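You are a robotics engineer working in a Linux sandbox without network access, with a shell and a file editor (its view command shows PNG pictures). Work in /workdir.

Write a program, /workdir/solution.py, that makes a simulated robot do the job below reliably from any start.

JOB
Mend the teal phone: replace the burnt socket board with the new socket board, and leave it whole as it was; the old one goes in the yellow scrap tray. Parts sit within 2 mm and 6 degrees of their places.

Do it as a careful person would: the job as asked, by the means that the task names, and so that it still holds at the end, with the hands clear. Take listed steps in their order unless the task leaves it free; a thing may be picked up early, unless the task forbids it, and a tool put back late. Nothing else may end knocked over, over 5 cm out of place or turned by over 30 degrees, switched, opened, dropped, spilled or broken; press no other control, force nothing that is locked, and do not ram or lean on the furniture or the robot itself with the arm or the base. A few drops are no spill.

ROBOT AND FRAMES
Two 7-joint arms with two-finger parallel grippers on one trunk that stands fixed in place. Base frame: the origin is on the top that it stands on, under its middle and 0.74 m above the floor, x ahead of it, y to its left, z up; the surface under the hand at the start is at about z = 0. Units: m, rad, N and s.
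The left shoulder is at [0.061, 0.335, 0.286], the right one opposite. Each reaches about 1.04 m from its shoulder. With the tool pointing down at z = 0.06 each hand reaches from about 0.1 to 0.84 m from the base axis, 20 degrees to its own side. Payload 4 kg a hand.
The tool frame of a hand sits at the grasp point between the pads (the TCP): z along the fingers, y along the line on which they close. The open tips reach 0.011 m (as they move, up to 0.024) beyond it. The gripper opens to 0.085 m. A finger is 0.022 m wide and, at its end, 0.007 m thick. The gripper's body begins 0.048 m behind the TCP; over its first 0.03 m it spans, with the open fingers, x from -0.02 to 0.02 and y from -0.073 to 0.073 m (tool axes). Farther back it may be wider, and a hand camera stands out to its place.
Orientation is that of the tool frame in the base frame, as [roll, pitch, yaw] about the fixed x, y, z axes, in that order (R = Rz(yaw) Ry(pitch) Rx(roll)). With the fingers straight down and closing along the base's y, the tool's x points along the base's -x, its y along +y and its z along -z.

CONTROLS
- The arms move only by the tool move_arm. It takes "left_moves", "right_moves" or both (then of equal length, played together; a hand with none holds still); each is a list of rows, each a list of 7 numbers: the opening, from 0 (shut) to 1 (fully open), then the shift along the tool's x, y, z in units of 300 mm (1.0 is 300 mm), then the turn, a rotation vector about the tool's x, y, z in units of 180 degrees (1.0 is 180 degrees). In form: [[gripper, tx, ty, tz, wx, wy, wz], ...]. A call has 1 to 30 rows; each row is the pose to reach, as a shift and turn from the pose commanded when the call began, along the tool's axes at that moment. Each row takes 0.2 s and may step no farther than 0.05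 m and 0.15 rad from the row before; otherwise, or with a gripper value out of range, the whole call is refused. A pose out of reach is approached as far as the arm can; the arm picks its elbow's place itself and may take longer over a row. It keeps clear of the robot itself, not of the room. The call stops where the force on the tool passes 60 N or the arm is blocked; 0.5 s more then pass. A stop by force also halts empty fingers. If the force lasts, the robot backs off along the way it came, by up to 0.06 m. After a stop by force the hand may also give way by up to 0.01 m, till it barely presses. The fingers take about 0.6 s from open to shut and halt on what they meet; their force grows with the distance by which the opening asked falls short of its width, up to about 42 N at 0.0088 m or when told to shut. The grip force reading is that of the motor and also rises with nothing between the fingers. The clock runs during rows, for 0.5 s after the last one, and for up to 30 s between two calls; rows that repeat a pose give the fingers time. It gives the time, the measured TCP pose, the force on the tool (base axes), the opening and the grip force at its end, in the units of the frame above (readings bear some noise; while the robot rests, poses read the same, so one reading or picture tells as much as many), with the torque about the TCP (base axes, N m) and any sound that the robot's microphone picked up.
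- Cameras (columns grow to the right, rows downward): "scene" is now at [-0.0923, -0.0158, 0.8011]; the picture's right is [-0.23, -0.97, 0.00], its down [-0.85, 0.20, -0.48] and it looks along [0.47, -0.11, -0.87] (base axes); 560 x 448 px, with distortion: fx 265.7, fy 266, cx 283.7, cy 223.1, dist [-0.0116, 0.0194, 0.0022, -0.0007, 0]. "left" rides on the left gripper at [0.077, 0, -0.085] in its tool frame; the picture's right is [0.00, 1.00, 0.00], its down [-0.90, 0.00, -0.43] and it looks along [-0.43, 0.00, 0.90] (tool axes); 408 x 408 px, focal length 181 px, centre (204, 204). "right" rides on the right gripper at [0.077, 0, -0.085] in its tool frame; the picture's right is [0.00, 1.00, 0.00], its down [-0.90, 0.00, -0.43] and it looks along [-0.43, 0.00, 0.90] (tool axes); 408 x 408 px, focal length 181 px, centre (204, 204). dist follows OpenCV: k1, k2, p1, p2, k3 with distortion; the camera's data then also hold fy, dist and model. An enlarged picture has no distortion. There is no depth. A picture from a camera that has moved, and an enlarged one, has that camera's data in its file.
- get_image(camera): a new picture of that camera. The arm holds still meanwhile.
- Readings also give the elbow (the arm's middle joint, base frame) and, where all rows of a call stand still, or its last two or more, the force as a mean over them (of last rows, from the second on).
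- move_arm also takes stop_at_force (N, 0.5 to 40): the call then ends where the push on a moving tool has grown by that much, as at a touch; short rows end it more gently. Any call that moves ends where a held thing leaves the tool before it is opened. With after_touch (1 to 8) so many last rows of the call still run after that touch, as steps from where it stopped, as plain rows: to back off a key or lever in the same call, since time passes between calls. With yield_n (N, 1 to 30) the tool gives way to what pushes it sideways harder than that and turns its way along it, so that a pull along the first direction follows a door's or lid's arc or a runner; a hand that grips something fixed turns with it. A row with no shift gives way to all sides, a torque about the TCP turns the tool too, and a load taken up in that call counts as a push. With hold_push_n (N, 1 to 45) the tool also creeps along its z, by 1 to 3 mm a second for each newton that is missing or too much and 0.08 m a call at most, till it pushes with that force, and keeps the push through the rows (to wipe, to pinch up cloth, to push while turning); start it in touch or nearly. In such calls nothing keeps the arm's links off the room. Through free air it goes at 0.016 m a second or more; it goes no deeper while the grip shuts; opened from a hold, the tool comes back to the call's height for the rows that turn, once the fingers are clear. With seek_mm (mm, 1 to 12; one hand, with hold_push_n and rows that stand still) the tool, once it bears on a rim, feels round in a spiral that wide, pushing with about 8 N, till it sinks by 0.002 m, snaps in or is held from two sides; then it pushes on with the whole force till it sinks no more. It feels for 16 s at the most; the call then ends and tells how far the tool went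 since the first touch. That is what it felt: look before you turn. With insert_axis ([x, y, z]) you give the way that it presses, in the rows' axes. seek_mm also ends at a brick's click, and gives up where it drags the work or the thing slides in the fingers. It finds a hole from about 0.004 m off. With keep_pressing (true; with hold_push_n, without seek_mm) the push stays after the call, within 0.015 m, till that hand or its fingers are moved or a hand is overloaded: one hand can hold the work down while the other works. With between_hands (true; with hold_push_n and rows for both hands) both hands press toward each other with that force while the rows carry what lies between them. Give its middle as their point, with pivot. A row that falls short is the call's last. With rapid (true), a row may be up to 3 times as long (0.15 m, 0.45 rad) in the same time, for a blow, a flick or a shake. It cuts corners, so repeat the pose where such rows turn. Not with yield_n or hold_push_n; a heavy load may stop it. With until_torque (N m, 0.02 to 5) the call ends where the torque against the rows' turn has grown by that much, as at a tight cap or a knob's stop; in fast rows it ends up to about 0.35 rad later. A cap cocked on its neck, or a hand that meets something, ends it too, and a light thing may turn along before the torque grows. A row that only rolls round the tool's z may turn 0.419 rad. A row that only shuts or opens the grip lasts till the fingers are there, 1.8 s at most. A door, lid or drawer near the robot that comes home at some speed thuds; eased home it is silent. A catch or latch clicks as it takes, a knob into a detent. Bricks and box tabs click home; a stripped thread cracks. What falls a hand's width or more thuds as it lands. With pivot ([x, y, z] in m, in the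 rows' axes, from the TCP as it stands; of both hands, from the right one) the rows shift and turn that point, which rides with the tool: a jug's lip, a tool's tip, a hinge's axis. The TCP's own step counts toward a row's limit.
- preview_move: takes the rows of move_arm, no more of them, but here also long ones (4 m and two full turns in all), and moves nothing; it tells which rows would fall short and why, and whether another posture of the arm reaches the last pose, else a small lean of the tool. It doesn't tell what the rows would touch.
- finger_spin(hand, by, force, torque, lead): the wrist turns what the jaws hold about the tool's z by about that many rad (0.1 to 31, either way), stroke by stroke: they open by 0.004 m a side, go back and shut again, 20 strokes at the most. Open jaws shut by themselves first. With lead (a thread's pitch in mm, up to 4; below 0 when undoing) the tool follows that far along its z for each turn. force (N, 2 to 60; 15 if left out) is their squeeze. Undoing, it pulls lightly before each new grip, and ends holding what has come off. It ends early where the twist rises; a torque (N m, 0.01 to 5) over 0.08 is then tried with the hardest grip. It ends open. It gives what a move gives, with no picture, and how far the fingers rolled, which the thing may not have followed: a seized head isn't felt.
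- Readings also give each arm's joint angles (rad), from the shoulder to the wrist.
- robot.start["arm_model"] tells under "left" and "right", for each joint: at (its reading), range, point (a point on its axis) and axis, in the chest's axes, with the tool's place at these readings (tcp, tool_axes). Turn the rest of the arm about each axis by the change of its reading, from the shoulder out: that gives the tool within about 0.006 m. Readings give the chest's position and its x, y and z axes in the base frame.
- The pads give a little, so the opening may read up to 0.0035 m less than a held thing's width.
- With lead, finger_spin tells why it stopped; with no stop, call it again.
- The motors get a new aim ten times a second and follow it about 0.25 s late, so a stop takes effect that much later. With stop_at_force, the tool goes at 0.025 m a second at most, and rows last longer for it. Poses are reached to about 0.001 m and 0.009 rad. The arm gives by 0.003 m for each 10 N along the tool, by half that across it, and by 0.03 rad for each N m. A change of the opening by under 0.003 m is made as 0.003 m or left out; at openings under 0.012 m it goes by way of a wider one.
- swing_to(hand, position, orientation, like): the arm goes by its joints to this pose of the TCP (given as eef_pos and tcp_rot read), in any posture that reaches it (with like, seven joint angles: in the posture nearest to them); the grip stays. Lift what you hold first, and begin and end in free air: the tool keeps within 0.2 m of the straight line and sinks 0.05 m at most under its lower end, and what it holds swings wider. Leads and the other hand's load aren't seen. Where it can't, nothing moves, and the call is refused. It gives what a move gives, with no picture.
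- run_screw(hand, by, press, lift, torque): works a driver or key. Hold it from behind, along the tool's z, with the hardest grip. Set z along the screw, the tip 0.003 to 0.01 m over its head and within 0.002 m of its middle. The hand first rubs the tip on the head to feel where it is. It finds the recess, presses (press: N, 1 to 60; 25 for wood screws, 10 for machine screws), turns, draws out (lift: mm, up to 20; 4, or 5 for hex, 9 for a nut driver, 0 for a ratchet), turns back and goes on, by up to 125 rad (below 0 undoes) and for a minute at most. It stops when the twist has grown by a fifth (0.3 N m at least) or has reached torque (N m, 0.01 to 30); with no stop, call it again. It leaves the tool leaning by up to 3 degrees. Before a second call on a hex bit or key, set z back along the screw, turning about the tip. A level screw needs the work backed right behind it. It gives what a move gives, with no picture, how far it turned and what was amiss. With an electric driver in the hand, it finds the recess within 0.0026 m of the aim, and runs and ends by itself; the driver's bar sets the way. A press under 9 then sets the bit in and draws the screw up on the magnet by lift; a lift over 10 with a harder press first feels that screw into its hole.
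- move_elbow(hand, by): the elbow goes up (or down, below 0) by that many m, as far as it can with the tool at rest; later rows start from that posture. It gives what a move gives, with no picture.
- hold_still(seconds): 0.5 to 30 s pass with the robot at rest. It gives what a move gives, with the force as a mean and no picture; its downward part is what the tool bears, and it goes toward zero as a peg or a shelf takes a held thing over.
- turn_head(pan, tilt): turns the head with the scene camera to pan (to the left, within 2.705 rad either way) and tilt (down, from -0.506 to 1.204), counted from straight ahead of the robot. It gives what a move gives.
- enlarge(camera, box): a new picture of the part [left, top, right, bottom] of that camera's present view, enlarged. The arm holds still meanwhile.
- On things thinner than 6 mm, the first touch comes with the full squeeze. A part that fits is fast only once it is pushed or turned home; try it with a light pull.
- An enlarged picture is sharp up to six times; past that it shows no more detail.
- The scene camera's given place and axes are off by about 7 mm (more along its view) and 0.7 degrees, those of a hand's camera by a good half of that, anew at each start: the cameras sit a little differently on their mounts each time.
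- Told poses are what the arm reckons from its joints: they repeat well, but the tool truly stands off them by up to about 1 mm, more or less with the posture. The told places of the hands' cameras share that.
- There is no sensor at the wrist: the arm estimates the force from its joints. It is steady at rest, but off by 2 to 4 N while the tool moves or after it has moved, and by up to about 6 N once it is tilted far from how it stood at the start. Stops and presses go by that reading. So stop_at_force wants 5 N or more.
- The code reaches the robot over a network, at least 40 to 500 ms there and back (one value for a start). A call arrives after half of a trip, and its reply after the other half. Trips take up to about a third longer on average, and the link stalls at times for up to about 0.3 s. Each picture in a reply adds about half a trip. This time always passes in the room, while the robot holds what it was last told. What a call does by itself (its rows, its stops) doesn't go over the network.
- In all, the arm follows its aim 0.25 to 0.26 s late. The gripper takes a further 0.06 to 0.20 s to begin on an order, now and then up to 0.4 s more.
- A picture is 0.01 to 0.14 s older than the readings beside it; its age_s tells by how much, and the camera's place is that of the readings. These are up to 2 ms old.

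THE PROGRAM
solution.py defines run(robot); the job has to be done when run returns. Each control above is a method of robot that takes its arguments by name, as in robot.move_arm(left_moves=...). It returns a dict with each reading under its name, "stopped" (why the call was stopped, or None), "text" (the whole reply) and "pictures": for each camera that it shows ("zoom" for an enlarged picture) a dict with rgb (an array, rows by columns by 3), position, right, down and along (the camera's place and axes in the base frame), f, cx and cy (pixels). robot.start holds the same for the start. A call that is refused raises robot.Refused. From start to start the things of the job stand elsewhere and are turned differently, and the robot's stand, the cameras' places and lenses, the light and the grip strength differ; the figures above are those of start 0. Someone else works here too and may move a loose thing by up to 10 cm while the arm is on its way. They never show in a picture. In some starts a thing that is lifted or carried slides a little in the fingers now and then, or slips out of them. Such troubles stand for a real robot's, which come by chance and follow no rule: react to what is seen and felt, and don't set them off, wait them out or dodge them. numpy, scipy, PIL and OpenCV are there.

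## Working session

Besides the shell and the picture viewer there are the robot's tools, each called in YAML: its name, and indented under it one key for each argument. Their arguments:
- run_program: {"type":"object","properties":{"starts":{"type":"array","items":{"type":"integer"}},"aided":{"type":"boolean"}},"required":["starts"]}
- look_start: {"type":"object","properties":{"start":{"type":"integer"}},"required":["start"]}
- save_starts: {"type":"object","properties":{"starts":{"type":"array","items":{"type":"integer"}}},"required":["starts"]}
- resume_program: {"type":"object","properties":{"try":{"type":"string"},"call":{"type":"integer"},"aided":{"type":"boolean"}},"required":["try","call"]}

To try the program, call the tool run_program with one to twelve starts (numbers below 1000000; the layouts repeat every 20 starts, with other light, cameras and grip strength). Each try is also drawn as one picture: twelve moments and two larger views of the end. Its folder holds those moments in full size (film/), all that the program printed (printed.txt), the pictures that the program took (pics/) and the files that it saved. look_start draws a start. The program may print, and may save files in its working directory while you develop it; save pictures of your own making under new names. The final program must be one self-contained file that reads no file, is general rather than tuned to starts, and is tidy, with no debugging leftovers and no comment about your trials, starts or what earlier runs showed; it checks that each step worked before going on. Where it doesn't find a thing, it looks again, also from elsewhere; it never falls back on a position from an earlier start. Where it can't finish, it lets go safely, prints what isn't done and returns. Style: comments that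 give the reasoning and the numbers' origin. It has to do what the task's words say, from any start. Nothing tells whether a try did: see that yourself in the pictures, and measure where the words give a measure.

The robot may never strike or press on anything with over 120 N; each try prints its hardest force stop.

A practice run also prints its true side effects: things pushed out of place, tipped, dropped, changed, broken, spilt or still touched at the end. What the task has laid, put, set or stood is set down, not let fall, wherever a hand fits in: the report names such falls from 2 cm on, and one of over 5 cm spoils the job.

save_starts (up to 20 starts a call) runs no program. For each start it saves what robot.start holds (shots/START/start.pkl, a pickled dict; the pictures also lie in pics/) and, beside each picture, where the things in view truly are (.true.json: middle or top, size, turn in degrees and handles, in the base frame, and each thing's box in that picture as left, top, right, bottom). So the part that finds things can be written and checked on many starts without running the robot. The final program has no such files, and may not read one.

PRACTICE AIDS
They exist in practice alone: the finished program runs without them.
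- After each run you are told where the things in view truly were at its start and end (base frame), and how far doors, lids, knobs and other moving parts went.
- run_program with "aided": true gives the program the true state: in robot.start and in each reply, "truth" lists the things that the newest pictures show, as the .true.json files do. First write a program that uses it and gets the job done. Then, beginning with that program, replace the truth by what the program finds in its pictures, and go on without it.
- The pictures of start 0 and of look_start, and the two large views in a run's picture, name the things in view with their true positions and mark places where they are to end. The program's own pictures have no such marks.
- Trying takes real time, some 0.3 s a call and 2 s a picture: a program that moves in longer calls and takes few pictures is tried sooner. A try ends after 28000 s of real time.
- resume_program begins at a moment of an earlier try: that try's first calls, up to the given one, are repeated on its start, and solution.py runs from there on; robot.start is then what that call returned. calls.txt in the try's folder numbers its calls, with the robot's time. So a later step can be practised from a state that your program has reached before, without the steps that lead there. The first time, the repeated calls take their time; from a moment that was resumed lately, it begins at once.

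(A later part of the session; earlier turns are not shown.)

```bash
cd /workdir; ls; ls runs | tail -20; wc -l dev/sol.py; cat dev/ev.sh
```

```text
dev
pics
runs
shots
solution.py
start0
029_start4
029_start8
030_start1
030_start10
030_start13
030_start17
030_start2
030_start8
031_start1
031_start13
031_start17
031_start2
031_start6
031_start8
032_start1
032_start11
032_start15
032_start2
032_start6
032_start8
1357 dev/sol.py
#!/bin/bash
# ev.sh run [from-pattern] : events
grep -n '!!!!\|====\|RECOG' runs/$1/log.txt | grep -v BRING | sed 's/np.float64//g; s/  */ /g' | cut -c1-${W:-150}
```

```bash
cd /workdir; sed -n 1,460p dev/sol.py
```

```text
"""Replaces the burnt socket board of the teal phone.

The right arm does the work, in the order of the leaflet: back off, loudspeaker
out, burnt board into the tray, new board onto its two pins, loudspeaker in,
back on. Every thing is found by laying a model of its edges on pictures of the
hand camera, whose mounting is first measured on the gripper's own fingers.

A part's frame has its origin in the middle of its top face, z up and x along
the phone, from the socket end to the camera end. The phone's frame is that of
its seated back. Sizes of parts were measured on top views of them.
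"""
import copy
import itertools
from collections import namedtuple

import cv2
import numpy as np
from scipy.spatial.transform import Rotation

MM = 0.001
DEG = np.pi / 180


class Setback(Exception):
    """A step went wrong, and may be tried again."""


class Cramped(Setback):
    """The arm didn't get somewhere from the posture that it has."""


class Stuck(Exception):
    """The job can't go on."""


# ---------------------------------------------------------------- poses

def pose(position=(0, 0, 0), turn=(0, 0, 0)):
    """4 x 4 pose from a position and a rotation vector."""
    T = np.eye(4)
    T[:3, :3] = Rotation.from_rotvec(turn).as_matrix()
    T[:3, 3] = position
    return T


def flat(x, y, z, yaw=0.0):
    return pose((x, y, z), (0, 0, yaw))


def raised(T, by):
    return flat(0, 0, by) @ T


def at_height(T, z):
    return raised(T, z - T[2, 3])


def inverse(T):
    return np.linalg.inv(T)


def carry(T, points):
    return np.asarray(points, float) @ T[:3, :3].T + T[:3, 3]


def turn_of(T):
    return Rotation.from_matrix(T[:3, :3]).as_rotvec()


def yaw_of(T):
    """Taken from y, which a part shares with the tool that grips it."""
    return np.arctan2(-T[0, 1], T[1, 1])


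def tilt_of(T):
    return np.arccos(min(abs(T[2, 2]), 1.0))


def levelled(T):
    return flat(*T[:3, 3], yaw_of(T))


def wrap(angle, period=2 * np.pi):
    return (angle + period / 2) % period - period / 2


def within(A, B, distance, angle):
    D = inverse(A) @ B
    return np.linalg.norm(D[:3, 3]) < distance and np.linalg.norm(turn_of(D)) < angle


# From a level frame to the tool's: fingers down, the camera on the -x side.
DOWN = pose(turn=(0, np.pi, 0))


# ---------------------------------------------------------------- edge models

class Shape:
    """Edge samples of a rigid thing, in its own frame.

    Each sample has a point, the way along the edge, the way out of the surface
    that it bounds, colour weights under which the inside is about 1 brighter
    than the outside, and the height of the wall under it.
    """

    def __init__(self, rows):
        self.rows = np.asarray(rows, float)
        self.point, self.along, self.out, self.colour = (
            self.rows[:, i:i + 3] for i in (0, 3, 6, 9))
        self.wall = self.rows[:, 12]

    def __add__(self, other):
        return joined([self, other])

    def moved(self, T):
        R = T[:3, :3].T
        return Shape(np.c_[carry(T, self.point), self.along @ R, self.out @ R,
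                           self.colour, self.wall])

    def and_mirrored(self):
        return self + self.moved(np.diag([1.0, -1.0, 1.0, 1.0]))


def joined(shapes):
    return Shape(np.vstack([shape.rows for shape in shapes]))


def line(a, b, out, colour, wall=0.0, step=1.0):
    """A straight edge from a to b; lengths in mm."""
    a, b = np.array(a, float), np.array(b, float)
    length = np.linalg.norm(b - a)
    n = max(1, round(length / step))
    return Shape([[*(a + (b - a) * (k + 0.5) / n) * MM, *(b - a) / length, *out,
                   *colour, wall * MM] for k in range(n)])


def rectangle(x, y, z, colour, corner=1.0, wall=0.0, step=1.0):
    """The sides of a level rectangle, short of its rounded corners; in mm."""
    (x0, x1), (y0, y1), c = x, y, corner
    return joined(line(a, b, out, colour, wall, step) for a, b, out in [
        ((x0, y0 + c, z), (x0, y1 - c, z), (-1, 0, 0)),
        ((x1, y0 + c, z), (x1, y1 - c, z), (1, 0, 0)),
        ((x0 + c, y0, z), (x1 - c, y0, z), (0, -1, 0)),
        ((x0 + c, y1, z), (x1 - c, y1, z), (0, 1, 0))])


def disc(x, y, z, radius, colour):
    angles = np.arange(12) * np.pi / 6
    return Shape([[(x + radius * c) * MM, (y + radius * s) * MM, z * MM,
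                   -s, c, 0, c, s, 0, *colour, 0]
                  for c, s in zip(np.cos(angles), np.sin(angles))])


# Pictures are balanced so that the green mat has this colour, whatever the light.
MAT = np.array([80.0, 125.0, 105.0])
# Colour weights, divided by the usual step in grey levels at such an edge.
GREY = np.ones(3) / 3
TEAL = np.array([-1, 0, 1]) / 35
RED = np.array([1, -1, 0]) / 80
BLUE = np.array([-0.7, -0.3, 1]) / 45
BROWN = np.array([1, 0, -1]) / 20
YELLOW = np.array([1, 0, -1]) / 80
NOT_MAT = np.array([0.7, -1, 0]) / 35

# The outline and the camera window, which tells the ends apart.
BACK = (rectangle((-62, 62), (-29, 29), 0, TEAL, corner=10, wall=8, step=2.5)
        + rectangle((33.4, 57.5), (7.5, 22.5), 0, -TEAL, corner=4))
# Black on black, so only its eleven slits and two bright patches count.
SPEAKER = (joined(rectangle((-12.7, -4.7), (y - 0.65, y + 0.65), 0.45, GREY / 25,
                            corner=0.5, step=2.3) for y in range(-15, 16, 3))
           + rectangle((4.25, 10.45), (-17.6, -8.4), 0.45, GREY / 50)
           + rectangle((1.8, 12.9), (0, 18.15), 0.45, GREY / 50, corner=2))
# The long edges of the blue card, its metal end blocks and its socket.
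NEW_BOARD = joined([
    line((-6.8, 6, -2), (-6.8, 18, -2), (-1, 0, 0), BLUE, wall=1),
    line((6.55, 6, -2), (6.55, 13, -2), (1, 0, 0), BLUE),
    line((-4.5, 13.9, 0), (5, 13.9, 0), (0, 1, 0), BLUE, step=0.7),
    line((-6, 4.55, 0), (0, 4.55, 0), (0, 1, 0), -BLUE),
    line((0.7, 0, 0), (0.7, 3.5, 0), (1, 0, 0), GREY / 60)]).and_mirrored()
# The long edges of the brown card and its tarnished end blocks.
BURNT_BOARD = joined([
    line((-6.7, 6, -2), (-6.7, 18, -2), (-1, 0, 0), BROWN, wall=1),
    line((6.55, 6, -2), (6.55, 13, -2), (1, 0, 0), BROWN),
    line((-4.5, 14, 0), (5, 14, 0), (0, -1, 0), GREY / 18),
    line((5.5, 15, 0), (5.5, 19, 0), (1, 0, 0), BROWN),
    line((-4.5, 20, 0), (4.5, 20, 0), (0, 1, 0), BROWN)]).and_mirrored()
# A part that has fallen may show its underside; its frame is then on that face.
SPEAKER_UNDERSIDE = joined([
    line((-15, 0, 0), (-15, 21, 0), (-1, 0, 0), NOT_MAT, wall=6),
    line((-14, 23, 0), (-1, 23, 0), (0, 1, 0), NOT_MAT, wall=6),
    line((2, 23, -4.3), (14, 23, -4.3), (0, 1, 0), NOT_MAT, wall=1.7),
    line((15, 0, -4.3), (15, 21, -4.3), (1, 0, 0), NOT_MAT, wall=1.7)]).and_mirrored()
NEW_UNDERSIDE = rectangle((-6.7, 6.7), (-20, 20), 0, BLUE, wall=1)
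BURNT_UNDERSIDE = rectangle((-6.7, 6.7), (-20, 20), 0, BROWN, wall=1)
BOARD_ON_YELLOW = rectangle((-6.7, 6.3), (-20, 20), -1, -1.5 * YELLOW, wall=2)
TRAY = rectangle((-45, 45), (-55, 55), 0, YELLOW, corner=10, wall=22, step=3)
# The holder's red pad and screws, and the battery's white label.
OPEN_PHONE = (rectangle((-73.9, -62.6), (-16.8, 16.8), -8.3, RED, corner=2)
              + joined([disc(-74.4, 40, -25, 3.6, GREY / 50),
                        line((-23.7, 0, -2), (-23.7, 20, -2), (-1, 0, 0), GREY / 70),
                        line((-22, 21, -2), (9, 21, -2), (0, 1, 0), GREY / 70)]).and_mirrored())


def tip_reach(opening):
    """How far the fingertips stand out past the TCP: they swing on 57.5 mm links."""
    return np.sqrt(0.0575 ** 2 - (opening / 2 - 0.0055) ** 2) - 0.0333


def finger_pads(opening):
    """The pads' outline as the hand camera sees it, in the tool's frame.

    A pad is 22 x 37.4 x 6.6 mm, with corners of 5 mm radius at its tip.
    """
    y, z = opening / 2 / MM + 0.1, tip_reach(opening) / MM
    return joined([
        line((10.3, y + 1, z - 2.4), (10.3, y + 6, z - 2.4), (0, 0, 1), NOT_MAT, step=0.4),
        line((6, y, z), (-6, y, z), (0, 0, 1), NOT_MAT),
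        line((-11, y, z - 6), (-11, y, z - 36), (-1, 0, 0), NOT_MAT, step=1.5),
        line((-11, y + 0.5, z - 37.4), (-11, y + 3, z - 37.4), (-1, 0, 0), NOT_MAT, step=0.25),
        line((11, y + 6.55, z - 5), (11, y + 6.55, z - 8), (0, 1, 0), NOT_MAT, step=0.5),
    ]).and_mirrored()


# ---------------------------------------------------------------- seeing

def told_camera(picture):
    T = np.eye(4)
    T[:3] = np.c_[picture["right"], picture["down"], picture["along"], picture["position"]]
    return T


def sample(image, pixels):
    return cv2.remap(image, pixels.astype(np.float32), None, cv2.INTER_LINEAR)


def fill(image, pixels, value):
    """Paints the convex hull of these pixels."""
    return cv2.fillConvexPoly(image, cv2.convexHull(np.round(pixels).astype(np.int32)), value)


class View:
    """A colour-balanced picture with the pose of the camera that took it."""

    def __init__(self, picture, camera, gain):
        balanced = picture["rgb"].astype(np.float32) * np.float32(gain)
        self.rgb = cv2.GaussianBlur(balanced, (0, 0), 0.7)
        self.camera = camera
        self.f = picture["f"]
        # OpenCV counts from the middle of the first pixel, the camera from its corner.
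        self.centre = np.array([picture["cx"], picture["cy"]]) - 0.5
        self.clear = np.ones(self.rgb.shape[:2], np.float32)

    def project(self, points):
        local = carry(inverse(self.camera), points)
        return self.centre + self.f * local[..., :2] / np.maximum(local[..., 2:], 0.01)

    def without(self, corners):
        """This view, with what lies behind the convex body with these corners as unseen."""
        view = copy.copy(self)
        view.clear = fill(self.clear.copy(), self.project(corners), 0)
        return view

    def without_red(self):
        """This view, with all that is bright red and its blurred fringe turned dark grey."""
        view = copy.copy(self)
        red = np.uint8(self.rgb[..., 0] > 1.3 * self.rgb[..., 1] + 35)
        view.rgb = np.where(cv2.dilate(red, np.ones((3, 3), np.uint8))[..., None], np.float32(50), self.rgb)
        return view

    def from_above(self, image, corner, size, z, cell):
        """A top view of the image for things at height z: rows along x, columns along y."""
        lens = np.array([[self.f, 0, self.centre[0]], [0, self.f, self.centre[1]], [0, 0, 1]])
        plane = np.array([[0, cell, corner[0]], [cell, 0, corner[1]], [0, 0, z], [0, 0, 1]])
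        return cv2.warpPerspective(image, lens @ inverse(self.camera)[:3] @ plane,
                                   (int(size[1]), int(size[0])),
                                   flags=cv2.INTER_LINEAR | cv2.WARP_INVERSE_MAP)

    def edges(self, shape, T, reach):
        """Looks across each edge sample of the shape at T, reach metres to either side.

        Gives the samples' points, pixels and outward normals in the picture, the
        offset in pixels and the height of the best colour step (NaN where it
        is unseen), and the pixels to a metre.
        """
        # A wall that faces the camera has the colour of the top, so its foot is the edge.
        eye = carry(inverse(T), self.camera[:3, 3])
        points = shape.point.copy()
        points[:, 2] -= shape.wall * (((eye - points) * shape.out).sum(1) > 0)
        world, R = carry(T, points), T[:3, :3].T
        pixels = self.project(world)
        along = self.project(world + shape.along @ R * MM) - pixels
        normal = along[:, ::-1] * [1, -1] / np.linalg.norm(along, axis=1, keepdims=True)
        out = self.project(world + shape.out @ R * MM) - pixels
        normal *= np.sign((normal * out).sum(1, keepdims=True))
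        scale = self.f / max(carry(inverse(self.camera), world)[:, 2].mean(), 0.01)

        n = int(np.ceil(reach * scale)) + 1
        offsets = np.arange(-n - 2, n + 3)
        across = pixels[:, None] + offsets[None, :, None] * normal[:, None]
        level = (sample(self.rgb, across) * shape.colour[:, None]).sum(2)
        slope, step = level[:, 1:-3] - level[:, 3:-1], level[:, :-4] - level[:, 4:]
        peak = (slope[:, 1:-1] >= slope[:, :-2]) & (slope[:, 1:-1] >= slope[:, 2:])
        merit = np.minimum(step[:, 1:-1], 1.0) * peak * (1 - 0.5 * (offsets[3:-3] / n) ** 2)
        row, best = np.arange(len(points)), merit.argmax(1) + 1
        a, b, c = (slope[row, best + k] for k in (-1, 0, 1))
        offset = best - n + np.clip(0.5 * (c - a) / np.maximum(2 * b - a - c, 1e-6), -0.5, 0.5)
        height = np.where(merit.max(1) > 0, step[row, best], 0.0)
        seen = sample(self.clear, pixels[:, None] + [[[-3], [3]]] * normal[:, None]).min(1) > 0.99
        return points, pixels, normal, offset, np.where(seen, height, np.nan), scale


def fit(pairs, start, spread, reaches=(2.0, 1.2, 0.8, 0.6)):
    """The pose near start that lays the shapes on the edges in their views.

    pairs holds (view, shape). spread tells how far start may be off along and
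    about its axes, in mm and degrees; reaches, in mm, how far each round looks.
    Also gives the share of the samples in sight that then lie on an edge.
    """
    prior = np.diag(1 / np.square(np.multiply(spread, [MM] * 3 + [DEG] * 3)))
    x = np.zeros(6)
    for reach in np.multiply(reaches, MM):
        T = start @ pose(x[:3], x[3:])
        nudged = [start @ pose(d[:3], d[3:]) for d in x + np.eye(6) * 1e-5]
        slopes, gaps, heights = [], [], []
        for view, shape in pairs:
            points, pixels, normal, offset, height, scale = view.edges(shape, T, reach)
            slopes.append(np.stack([((view.project(carry(N, points)) - pixels) * normal).sum(1)
                                    for N in nudged], 1) / (1e-5 * scale))
            gaps.append(offset / scale)
            heights.append(height)
        J, gap, height = np.vstack(slopes), np.concatenate(gaps), np.concatenate(heights)
        strength = np.clip(np.nan_to_num(height) * 2 - 0.3, 0, 1)
        move = np.zeros(6)
        for cut in np.maximum(np.array([2, 1, 0.7, 0.5, 0.5]) * reach, 0.4 * MM):
            # Tukey's weights. A sample is good to 0.1 mm, but neighbours err alike.
            weight = strength * np.clip(1 - ((gap - J @ move) / cut) ** 2, 0, 1) ** 2
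            weighted = J.T * weight / (0.4 * MM) ** 2
            move = np.linalg.solve(weighted @ J + prior, weighted @ gap - prior @ x)
        x += move
    on_edge = (abs(gap - J @ move) < max(0.35 * MM, 0.8 / scale)) & (strength > 0.2)
    share = on_edge.sum() / max(np.isfinite(height).sum(), 0.5 * len(gap))
    return start @ pose(x[:3], x[3:]), share


def search(view, shape, middle, half, yaws, cell, allowed=None):
    """The level pose, up to half from middle in x and y, that meets the most edges.

    Gives a score from 0 to 1 with it. allowed(x, y) may rule places out.
    """
    thinned = Shape(shape.rows[::max(1, len(shape.rows) // 80)])
    rim = int(np.linalg.norm(thinned.point[:, :2], axis=1).max() / cell) + 2
    nx, ny = np.ceil(2 * np.broadcast_to(half, 2) / cell).astype(int)
    corner = np.asarray(middle[:2]) - half - rim * cell
    size = nx + 2 * rim, ny + 2 * rim
    x, y = (corner[i] + cell * np.arange(size[i]) for i in (0, 1))
    eye, levels, steps = view.camera[:2, 3], {}, {}
    # An edge is blurred over some three pixels.
    aside = max(1.3 * cell, 1.5 * (view.camera[2, 3] - middle[2]) / view.f)

    def step_map(colour, height, wall, way):
        """The colour step at each place, for one of 16 ways out of the shape."""
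        if colour not in levels:
            levels[colour] = np.where(view.clear > 0, view.rgb @ np.float32(colour) + 1000, 0)
        out = np.array([np.cos(way * np.pi / 8), np.sin(way * np.pi / 8)])

        def step_at(z):
            inside, outside = (view.from_above(levels[colour], corner + side * aside * out,
                                               size, z, cell) for side in (-1, 1))
            return np.clip(inside - outside, -1, 1) * (np.minimum(inside, outside) > 990)

        step = step_at(height)
        if wall:
            facing = (eye[0] - x)[:, None] * out[0] + (eye[1] - y) * out[1] > 0
            step = np.where(facing, step_at(height - wall), step)
        return (100 * step).astype(np.int8)

    mask = 1 if allowed is None else allowed(x[rim:rim + nx, None], y[None, rim:rim + ny])
    best = -1.0, None
    for yaw in yaws:
        turned = thinned.moved(flat(0, 0, middle[2], yaw))
        total = np.zeros((nx, ny), np.int16)
        for point, out, colour, wall in zip(turned.point, turned.out, turned.colour, turned.wall):
            key = tuple(colour), point[2], wall, round(np.arctan2(out[1], out[0]) * 8 / np.pi) % 16
            if key not in steps:
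                steps[key] = step_map(*key)
            i, j = rim + np.round(point[:2] / cell).astype(int)
            total += steps[key][i:i + nx, j:j + ny]
        total *= mask
        i, j = np.unravel_index(total.argmax(), total.shape)
        score = total[i, j] / (100 * len(thinned.rows))
        if score > best[0]:
            best = score, flat(x[rim + i], y[rim + j], middle[2], yaw)
    return best


# ---------------------------------------------------------------- the bench

SHOULDERS = {"left": np.array([0.061, 0.335]), "right": np.array([0.061, -0.335])}
# With the fingers straight down, the arm can't fold closer than this to its shoulder.
TOO_CLOSE = 0.255
# Turned by more than this, the hand camera would swing toward the leaflet.
MOST_YAW = 100 * DEG
# The stretch of the bench that the hand camera overlooks: its middle and half its size.
BENCH, BENCH_HALF = np.array([0.27, -0.07]), np.array([0.23, 0.38])


def in_reach(tool):
    """The tool's pose, leant if need be so that the wrist, 0.31 m up it, stays off the shoulder.

    It leans about the closing line, so the pads stay flat on a part, and a
    rounded corner of the tips (6 mm aside, 16 mm past the TCP) takes their place.
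    """
    for lean in sorted(np.arange(-30, 31, 3) * DEG, key=abs):
        corner = pose((-6 * MM * np.sign(lean), 0, 16 * MM))
        leant = tool @ pose((0, 0, 16 * MM), (0, lean, 0)) @ inverse(corner)
        if np.linalg.norm(carry(leant, (0, 0, -0.31))[:2] - SHOULDERS["right"]) > TOO_CLOSE:
            return leant
    return tool


def facing(yaw):
    """This yaw of the tool, or the opposite one if that is the one it can take."""
    return wrap(yaw) if abs(wrap(yaw)) < MOST_YAW else wrap(yaw + np.pi)


def workable(tool):
    """The same grip, with the hand turned and leant as the arm can take it."""
    return in_reach(tool @ pose(turn=(0, 0, facing(yaw_of(tool)) - yaw_of(tool))))


def block(x, y, z=(0, 0)):
    """The corners of a box that spans these ranges, given in mm."""
    return np.array(list(itertools.product(x, y, z))) * MM


def overlap(a, b):
    """Whether two convex bodies with these corners overlap as seen from above."""
    a, b = (cv2.convexHull(np.float32(corners[:, :2] / MM)) for corners in (a, b))
    return cv2.intersectConvexConvex(a, b)[0] > 0


def grid(corners, n):
    """Points all over the underside of the box with these corners, n to a side."""
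    low, high = corners.min(0), corners.max(0)
    return np.array(list(itertools.product(*np.linspace(low, high, n).T[:2], low[2:])))


# In the phone's frame, and 1 mm too large: the holder's plate, its jaws, and the open body.
PLATE = block((-87, 87), (-51, 51), (-35, -27))
HOLDER = [PLATE, block((-79, 79), (-21, 21), (-35, -8.3)),
          np.vstack([block((-63, 63), (-24, 24), (-35, -5)), block((-57, 57), (-30, 30), (-35, -5))])]
# Likewise in the frame of the new board, as it lies at first: the parts board and its pedestal.
PARTS_BOARD = [block((-31, 31), (-41, 41), (-16, -11)), block((-7, 7), (-15, 15), (-16, -3))]
# The gripper's body and its camera, in a level frame at the TCP. They clear the
# things of this job, but not the taller ones on the bench.
GRIPPER = [block((-30, 30), (-75, 75), (48, 48)), block((-100, 0), (-30, 30), (65, 65))]


def gripper_points(opening):
    """Points on what of the gripper would touch first, in the tool's frame.
```

```bash
cd /workdir; sed -n 460,900p dev/sol.py
```

```text
    """Points on what of the gripper would touch first, in the tool's frame.

    A pad is 7 mm thick; its carrier, 15 mm wide, makes that 13 mm from 6 mm above
    the tip, and the joint 30 mm.
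    """
    pad = [(x, y, z) for x, z in ((-11, 4), (-6, 0), (0, 0), (6, 0), (11, 4)) for y in (0, 7)]
    carrier = [(x, y, z) for x in (-7.5, 7.5) for y, z in ((13, 6), (30, 45))]
    finger = np.array(pad + carrier) * MM + (0, opening / 2, -tip_reach(opening))
    return carry(DOWN, np.vstack([finger, finger * (1, -1, 1), *(grid(body, 5) for body in GRIPPER)]))


class Mat:
    """A map of the bare green mat, from a picture taken high above it."""

    CELL = 2 * MM

    def __init__(self, view):
        self.corner = BENCH - BENCH_HALF
        size = np.round(2 * BENCH_HALF / self.CELL)
        colour = cv2.blur(view.from_above(view.rgb, self.corner, size, 0.0, self.CELL), (2, 2)) / MAT
        # Shade changes the mat's brightness, but its hue by less than a tenth.
        light = colour.mean(2)
        bare = (np.ptp(colour, axis=2) < 0.14 * light) & (light > 0.45) & (light < 1.6)
        self.covered = 1 - cv2.medianBlur(bare.astype(np.uint8), 5)
        # Whatever is seen to cover the mat counts as tall till it is known to be low.
        seen = cv2.erode(np.uint8(light > 0), np.ones((7, 7), np.uint8))
        self.tall = self.covered & seen
        # Things up to 0.14 m wide stand on the mat; the leaflet, which shows
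        # pictures of the same things, is wider and stays outside.
        disk = cv2.getStructuringElement(cv2.MORPH_ELLIPSE, (71, 71))
        padded = np.pad(1 - self.covered, 40)
        self.extent = cv2.morphologyEx(padded, cv2.MORPH_CLOSE, disk)[40:-40, 40:-40] > 0

    def cells(self, x, y):
        return tuple(np.clip(np.round((v - low) / self.CELL).astype(int), 0, n - 1)
                     for v, low, n in zip((x, y), self.corner, self.covered.shape))

    def paint(self, image, corners, value):
        fill(image, ((corners[:, :2] - self.corner) / self.CELL)[:, ::-1], value)

    def in_the_way(self, image, beyond, bodies, yaw):
        """The places at which one of the bodies, turned by yaw, meets the image's marks.

        beyond tells whether all outside the image counts as marked.
        """
        n = int(max(np.linalg.norm(body[:, :2], axis=1).max() for body in bodies) / self.CELL) + 1
        stencil = np.zeros((2 * n + 1, 2 * n + 1), np.uint8)
        for body in bodies:
            fill(stencil, n + carry(flat(0, 0, 0, yaw), body)[:, 1::-1] / self.CELL, 1)
        return cv2.dilate(image, stencil, borderValue=int(beyond))

    def free_spot(self, low, high, yaws, near, sides, taken):
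        """A level pose close to near, with up to 20 mm to spare, or None.

        There the low bodies are over bare mat and off those in taken, the high ones
        are off all that is tall, and the arms on these sides reach.
        """
        covered = self.covered.copy()
        for corners in taken:
            self.paint(covered, corners, 1)
        x, y = self.corner[:, None, None] + self.CELL * np.indices(covered.shape)
        too_close = np.zeros_like(covered)
        for side in sides:
            too_close |= np.hypot(x - SHOULDERS[side][0], y - SHOULDERS[side][1]) < TOO_CLOSE
        best = -1.0, None
        for yaw in yaws:
            blocked = (too_close | self.in_the_way(covered, True, low, yaw)
                       | self.in_the_way(self.tall, False, high, yaw))
            spare = cv2.distanceTransform(1 - blocked, cv2.DIST_L2, 3) * self.CELL
            # A millimetre to spare is worth 20 mm of way, or 15 degrees of turn.
            merit = np.minimum(spare, 0.02) - 0.05 * np.hypot(x - near[0], y - near[1]) - 0.004 * abs(yaw)
            merit[blocked > 0] = -1
            cell = np.unravel_index(merit.argmax(), merit.shape)
            if merit[cell] > best[0]:
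                best = merit[cell], flat(x[cell], y[cell], 0, yaw)
        return best[1]


class Thing:
    """Something to be found by its shape; size is in mm along its x, y and z.

    faces holds the shapes that it may show, the usual one first.
    """

    def __init__(self, name, faces, size):
        self.name, self.faces, self.face = name, faces, faces[0]
        self.size = np.multiply(size, MM)
        self.radius = np.hypot(*self.size[:2]) / 2
        self.pose = None

    def corners(self, T, margin=0.0):
        x, y = self.size[:2] / 2 + margin
        return carry(T, list(itertools.product((-x, x), (-y, y), (-self.size[2], 0))))

    def yaws(self, about=0.0, span=np.pi):
        """Steps that move its ends by 2.5 mm, which the search tolerates."""
        n = int(np.ceil(span * self.radius / (2.5 * MM)))
        return about + np.linspace(-span, span, 2 * n + 1)


# A way to take a part: the tool's pose, the width that the fingers meet, and by how
# much the tool may stop above that pose.
Grip = namedtuple("Grip", "tool width slack")
# With less of an edge between them, the fingertips ride up over it.
FIRM_EDGE = 2.5 * MM


class Part(Thing):
    """A part of the phone, gripped across its y.

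    seat is its x and z in the phone, grip the x at which the fingers take it and
    the depth of their tips under its top, gap the room on either side of it
    between the open fingers, and thumb the x at which to press it till it snaps;
    all in mm.
    """

    def __init__(self, name, faces, size, seat, grip, gap, thumb=None):
        super().__init__(name, faces, size)
        self.width, self.depth, self.gap = self.size[1], grip[1] * MM, gap * MM
        self.opening = self.width + 2 * self.gap
        self.seat = flat(seat[0] * MM, 0, seat[1] * MM)
        self.grip = flat(grip[0] * MM, 0, tip_reach(self.width) - self.depth) @ DOWN
        self.thumb = None if thumb is None else flat(thumb * MM, 0, tip_reach(0)) @ DOWN
        # Whether it has been put into its seat, and pressed home if it snaps.
        self.fitted = False
        # Whether it lies where it was laid, at a spot chosen to leave the fingers room.
        self.parked = False
        # Whether it has fallen or been pushed since it was last seen, so that its pose is a guess.
        self.astray = False
        # How often it was wiped since it was last held, and how many grips failed since the last wipe.
        self.wipes = self.misses = 0

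    def grip_at(self, tool, width, spare):
        """The tips may stop short by what they have to spare, and by 1.5 mm in any case."""
        return Grip(workable(tool), width, max(spare, 1.5 * MM) / np.cos(tilt_of(tool)))

    def planned_grip(self):
        return self.grip_at(self.pose @ self.grip, self.width, self.depth - FIRM_EDGE)

    def makeshift_grips(self):
        """Grips that are aside, leant or crosswise, the plainest first.

        The long edges are thin, so crosswise the tips have to get in under them.
        """
        x, y, z = self.size
        ways = [(0, x, y, z, z - FIRM_EDGE)]
        if x + 2 * self.gap < FULL_OPENING:
            ways.append((np.pi / 2, y, x, z + FIRM_EDGE, 0))
        ranked = []
        for (turn, length, width, depth, spare), aside, lean in itertools.product(
                ways, (0, -0.25, 0.25, -0.45, 0.45), (0, -20 * DEG, 20 * DEG)):
            tips = flat(0, 0, -depth, turn) @ pose((aside * length, 0, 0), (0, lean, 0))
            tool = self.pose @ tips @ flat(0, 0, tip_reach(width)) @ DOWN
            ranked.append((tilt_of(tool) + abs(aside), self.grip_at(tool, width, spare)))
        return [grip for _, grip in sorted(ranked, key=lambda pair: pair[0])]


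# ---------------------------------------------------------------- moving

FULL_OPENING = 0.085
# At this TCP height a carried part clears the phone by 7 mm or more, and has
# less than 5 cm to fall if it slips.
CARRY_HEIGHT = 0.066
EMPTY_HEIGHT = 0.075
# At this one the fingertips also clear the power bank's parts, which stand 86 mm high.
SAFE_HEIGHT = 0.12


class Hand:
    """One arm: at is where its TCP is, aim where it was last sent.

    held is the part in the fingers, hold its pose in the tool's frame, and
    gripped the width at which the fingers met it.
    """

    def __init__(self, robot, side):
        self.robot, self.side = robot, side
        self.read(robot.start)
        self.aim, self.opening = self.at, FULL_OPENING
        self.held = self.hold = self.gripped = None

    def read(self, reply):
        self.at = pose(reply[self.side + "_eef_pos"],
                       Rotation.from_euler("xyz", reply[self.side + "_tcp_rot"]).as_rotvec())
        self.width = reply[self.side + "_grip_width"]
        self.force = np.array(reply[self.side + "_force"])
        self.heard = " ".join(l for l in reply["text"].splitlines() if l.startswith("heard"))

    def move(self, target, step=0.04, **guard):
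        """Goes straight to target, step metres a row; tells whether it ran to the end."""
        way = inverse(self.aim) @ target
        shift, turn = way[:3, 3], turn_of(way)
        # A row may turn by 0.15 rad, and a call may have 30 rows.
        n = max(1, int(np.ceil(max(np.linalg.norm(shift) / step, np.linalg.norm(turn) / 0.12))))
        share = min(1.0, 30 / n)
        rows = [[self.opening / FULL_OPENING, *(shift * k / n / 0.3).tolist(),
                 *(turn * k / n / np.pi).tolist()] for k in range(1, min(n, 30) + 1)]
        reply = self.robot.move_arm(**{self.side + "_moves": rows}, **guard)
        before = self.at[:3, 3]
        self.read(reply)
        ended = not (reply["stopped"] or "out of reach" in reply["text"])
        self.aim = self.aim @ pose(shift * share, turn * share) if ended else self.at
        if abs(self.force[2]) < 6:
            # In free air the tool stands off its aim by friction, which is new with each
            # move, and by what the aim was misjudged at a stop; so it is heeded in part.
            off = inverse(self.aim) @ self.at
            self.aim = self.aim @ pose(0.4 * off[:3, 3], 0.4 * turn_of(off))
        # Empty fingers close by the 12 mm that they were told to squeeze.
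        if self.held and self.width < self.gripped - 5 * MM:
            part, self.held = self.held, None
            part.astray = True
            # The hand goes on by some 4 cm before that tells, and the part flies on by half of it.
            back = np.clip(before - self.at[:3, 3], -0.02, 0.02)
            part.pose = at_height(levelled(pose(back) @ self.at @ self.hold), part.size[2])
            raise Setback(f"the {part.name} slipped out of the fingers")
        return ended and (share == 1.0 or self.move(target, step, **guard))

    def fingers(self, opening):
        self.opening = opening
        self.move(self.aim)

    def shift(self, by, step=0.04, **guard):
        return self.move(pose(by) @ self.aim, step, **guard)

    def travel(self, target, opening=None):
        """Goes up clear of the phone and across to target; from on high it comes down last."""
        clear = CARRY_HEIGHT if self.held else EMPTY_HEIGHT
        if self.at[2, 3] < clear - 2 * MM:
            self.shift((0, 0, clear - self.at[2, 3]), 0.01)
        if opening is not None:
            self.opening = opening
        if target[2, 3] < SAFE_HEIGHT - 0.01 < self.at[2, 3]:
            self.move(at_height(target, SAFE_HEIGHT))
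            self.move(target, 0.01, stop_at_force=10)
        else:
            self.move(target, 0.025 if self.held else 0.04)
        if not within(self.at, target, 5 * MM, 3 * DEG):
            raise Cramped("the arm didn't get to its place")

    def lower(self, z, step, force):
        """Goes down to z, or till it touches; tells how far above z it ends.

        The force reading wanders by a few newtons, so a stop counts as a touch
        only once the hand gets no farther.
        """
        for _ in range(3):
            before = self.at[2, 3]
            if self.shift((0, 0, z - before), step, stop_at_force=force):
                break
            if self.at[2, 3] < z + 1.5 * MM or self.at[2, 3] > before - 1.0 * MM:
                break
        return self.at[2, 3] - z

    def squeeze(self, width):
        """Shuts the fingers on something this wide; tells whether they met it."""
        # 12 mm under its width gives the hardest grip.
        self.fingers(width - 12 * MM)
        self.gripped = self.width
        return abs(self.width - width) < 3 * MM

    def set_down(self, floor):
        """Lowers the held part onto a surface at this height; tells whether it got there."""
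        tips = carry(self.at, [(x, 0, tip_reach(self.width)) for x in (-0.006, 0.006)])
        lowest = min(self.held.corners(self.at @ self.hold)[:, 2].min(), tips[:, 2].min())
        touch = self.at[2, 3] - (lowest - floor)
        self.lower(touch + 5 * MM, 0.01, 9)
        return self.lower(touch - 2 * MM, 1.5 * MM, 6) < 7 * MM

    def let_go(self):
        part, self.held = self.held, None
        part.pose = levelled(self.at @ self.hold)
        self.fingers(part.opening)

    def swing(self, target, posture):
        """Goes to target in about this posture if there is a way, and else in the one it has."""
        try:
            self.read(self.robot.swing_to(
                hand=self.side, position=target[:3, 3].tolist(), like=posture,
                orientation=Rotation.from_matrix(target[:3, :3]).as_euler("xyz").tolist()))
            self.aim = target
        except self.robot.Refused:
            self.move(target)


# ---------------------------------------------------------------- the job

PHONE_TOP, PEDESTAL, TRAY_RIM, TRAY_FLOOR = 0.035, 0.013, 0.022, 0.004
# The rim of the open body lies this far under the phone's top, and stops the fingertips.
BODY_RIM = 5 * MM
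# What a loose part may lie on: the mat or tray, the parts board or holder, the phone.
SUPPORTS = np.array([0.001, 0.011, 0.029])
# Places to look from; the first one shows the whole working stretch of the bench.
LOOKOUTS = [(0.29, -0.06), (0.22, 0.0), (0.32, -0.2), (0.3, 0.1)]
LOOKOUT_HEIGHT = 0.27
YAWS = np.arange(-90, 91, 15) * DEG
GOOD_FIT = 0.7
# How far from where it slipped a part is looked for at first.
BOUNCE = 0.08
# Poses above the leaflets, which are 0.265 m high.
RIGHT_READY, LEFT_READY = flat(0.33, -0.15, 0.35) @ DOWN, flat(0.33, 0.15, 0.35) @ DOWN
LEFT_ASIDE = flat(0.35, 0.4, 0.35) @ DOWN
# With the elbows up and out there, no joint comes near its limit over the bench.
RIGHT_POSTURE, LEFT_POSTURE = [-0.6, 0.38, -1.6, 1.66, 0.38, 1.5, 2.1], [-0.6, 0.3, -1.5, 1.66, 0.3, 1.47, 2.2]
# The right hand offers a part here; by the arm model, both arms then keep their
# elbows clear of the bench and every joint 0.4 rad from its limits.
OFFER = flat(0.32, -0.28, 0.33, -85 * DEG) @ pose(turn=(0, 110 * DEG, 0)) @ DOWN


class Job:
    def __init__(self, robot):
        self.robot = robot
        self.hand, self.left = Hand(robot, "right"), Hand(robot, "left")
        self.whole = robot.start["pictures"]["right"]
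        self.mount = inverse(self.hand.at) @ told_camera(self.whole)
        self.correction, self.gain = np.eye(4), np.ones(3)
        self.overview = self.mat = self.phone = self.parts_board = None
        # The back is taken above the body, which is as wide. The loudspeaker is
        # taken short of the battery, and it and the boards down to the body's rim.
        self.back = Part("phone back", [BACK], (124, 58, 8), (0, 0), (0, 6), 7, thumb=0)
        self.speaker = Part("loudspeaker", [SPEAKER, SPEAKER_UNDERSIDE], (30, 46, 6),
                            (-42, -2), (1.5, 4), 4, thumb=5)
        self.burnt = Part("burnt board", [BURNT_BOARD, BURNT_UNDERSIDE, BOARD_ON_YELLOW], (14, 40, 3),
                          (-51, -3), (0, 3), 4)
        self.new = Part("new board", [NEW_BOARD, NEW_UNDERSIDE], (14, 40, 3), (-51, -3), (0, 3.4), 4)
        self.tray = Thing("scrap tray", [TRAY], (90, 110, 22))

    # ------------------------------------------------------------ looking

    def picture(self, box=None):
        if box is None:
            return self.robot.get_image(camera="right")["pictures"]["right"]
        return self.robot.enlarge(camera="right", box=[int(v) for v in box])["pictures"]["zoom"]

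    def box_around(self, point, half):
        """The square of the hand camera's picture that spans half metres around point."""
        size = self.whole["rgb"].shape[0]
        local = carry(inverse(self.hand.at @ self.mount @ self.correction), point)
        scale = self.whole["f"] / local[2]
        # Past six times, an enlargement shows no more.
        reach = round(np.clip(half * scale, size / 12, size / 2))
        u, v = np.clip(np.round(size / 2 + scale * local[:2]), reach, size - reach)
        return u - reach, v - reach, u + reach, v + reach

    def look(self, box=None):
        picture = self.picture(box)
        view = View(picture, told_camera(picture) @ self.correction, self.gain)
        y, z = self.hand.width / 2, tip_reach(self.hand.width)
        section = [(y, z), (y + 0.007, z), (y + 0.03, z - 0.015), (y + 0.04, z - 0.06), (y, z - 0.06)]
        for side in (-1, 1):
            view = view.without(carry(self.hand.at, [(x, side * a, b) for x in (-0.0115, 0.0115)
                                                     for a, b in section]))
        return view

    def sight(self, view, face):
        """The view and shape by which to find a face."""
        if face is SPEAKER_UNDERSIDE:
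            # It is as black as the holder, whose edges would be taken for its own.
            view = view.without(carry(self.phone, np.vstack(HOLDER)))
        if face in (BURNT_BOARD, BURNT_UNDERSIDE):
            # The holder's red pads are as large as a board, and would pass for brown.
            view = view.without_red()
        return view, face

    def overlook(self, x, y):
        """The whole view from a lookout, and its two enlarged halves."""
        self.hand.travel(flat(x, y, LOOKOUT_HEIGHT) @ DOWN, FULL_OPENING)
        size = self.whole["rgb"].shape[0]
        # Beyond the upper 56 % of the picture lie only the gripper and the leaflet.
        part = round(0.56 * size)
        return [self.look()] + [self.look((left, 0, left + part, part)) for left in (0, size - part)]

    def scan(self, views, thing, heights, ruled_out=()):
        """Where the thing seems to be in the views from a lookout, or None."""
        mat = Mat(views[0])

        def allowed(x, y):
            mask = mat.extent[mat.cells(x, y)]
            for T in ruled_out:
                mask = mask & (np.hypot(x - T[0, 3], y - T[1, 3]) > 0.025)
            return mask

        cell = max(1.2 * MM, thing.radius / 45)
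        score, T = max((search(*self.sight(view, face), (*BENCH, z), BENCH_HALF, thing.yaws(), cell, allowed)
                        for view in (views[:1] if thing.radius > 0.04 else views[1:])
                        for face in thing.faces for z in heights), key=lambda found: found[0])
        return T if score > 0.4 else None

    def recognise(self, part, near, again=True):
        """Looks for the part around a place, whichever way up and however tilted; or None."""
        self.hand.travel(in_reach(flat(*near[:2, 3], SAFE_HEIGHT) @ DOWN), FULL_OPENING)
        view = self.look(self.box_around(near[:3, 3], part.radius + BOUNCE))
        best = 0.0, None, part.face
        for face, z in itertools.product(part.faces, part.size[2] + SUPPORTS):
            sight = self.sight(view, face)
            score, rough = search(*sight, (*near[:2, 3], z), BOUNCE, part.yaws(), max(MM, part.radius / 45))
            if score < 0.3:
                continue
            for tilt in [(0, 0, 0), (0.3, 0, 0), (-0.3, 0, 0), (0, 0.3, 0), (0, -0.3, 0)]:
                T, share = fit([sight], rough @ pose(turn=tilt), (5, 5, 5, 12, 12, 8),
                               (4, 3, 2, 1.5, 1, 0.8, 0.6))
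                # An underside is a bare outline, which the top face has as well.
                merit = share + 0.2 * (face is part.faces[0])
                if share > GOOD_FIT and merit > best[0]:
                    best = merit, T, face
        _, T, part.face = best
        if T is not None and np.linalg.norm(T[:2, 3] - near[:2, 3]) > BOUNCE * 0.6 and again:
            # At the rim of the view, its true face may have been cut off.
            return self.recognise(part, T, again=False)
        return T

    def guesses(self, part):
        """Yields where the part may be: where it was, around there, then anywhere."""
        if part.pose is not None:
            if not part.astray:
                yield part.pose
            part.parked = False
            yield self.recognise(part, part.pose)
        # From afar the two boards look alike.
        ruled_out = [self.burnt.pose] if part is self.new else []
        for lookout in LOOKOUTS:
            views = self.overlook(*lookout)
            for _ in range(2):
                place = self.scan(views, part, part.size[2] + SUPPORTS, ruled_out)
                if place is None:
                    break
                yield self.recognise(part, place)
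                ruled_out.append(place)

    def spot(self, part, guess):
        """Looks from 30 mm above the grip. Sets the part's pose and gives the view, or None."""
        height = max((guess @ part.grip)[2, 3] + 0.03, EMPTY_HEIGHT)
        self.hand.travel(in_reach(flat(*guess[:2, 3], height, facing(yaw_of(guess))) @ DOWN), part.opening)
        view = self.look(self.box_around(guess[:3, 3], part.radius + 0.018))
        sight = self.sight(view, part.face)
        _, rough = search(*sight, guess[:3, 3], 0.012, part.yaws(yaw_of(guess), 10 * DEG), 0.7 * MM)
        T, share = max((fit([sight], start, (3, 3, 3, 5, 5, 4)) for start in (guess, rough)),
                       key=lambda found: found[1])
        if share < GOOD_FIT:
            return None
        part.pose, part.astray = T, False
        if part is not self.back and self.in_seat(part, 5 * MM, 5 * MM, 10 * DEG):
```

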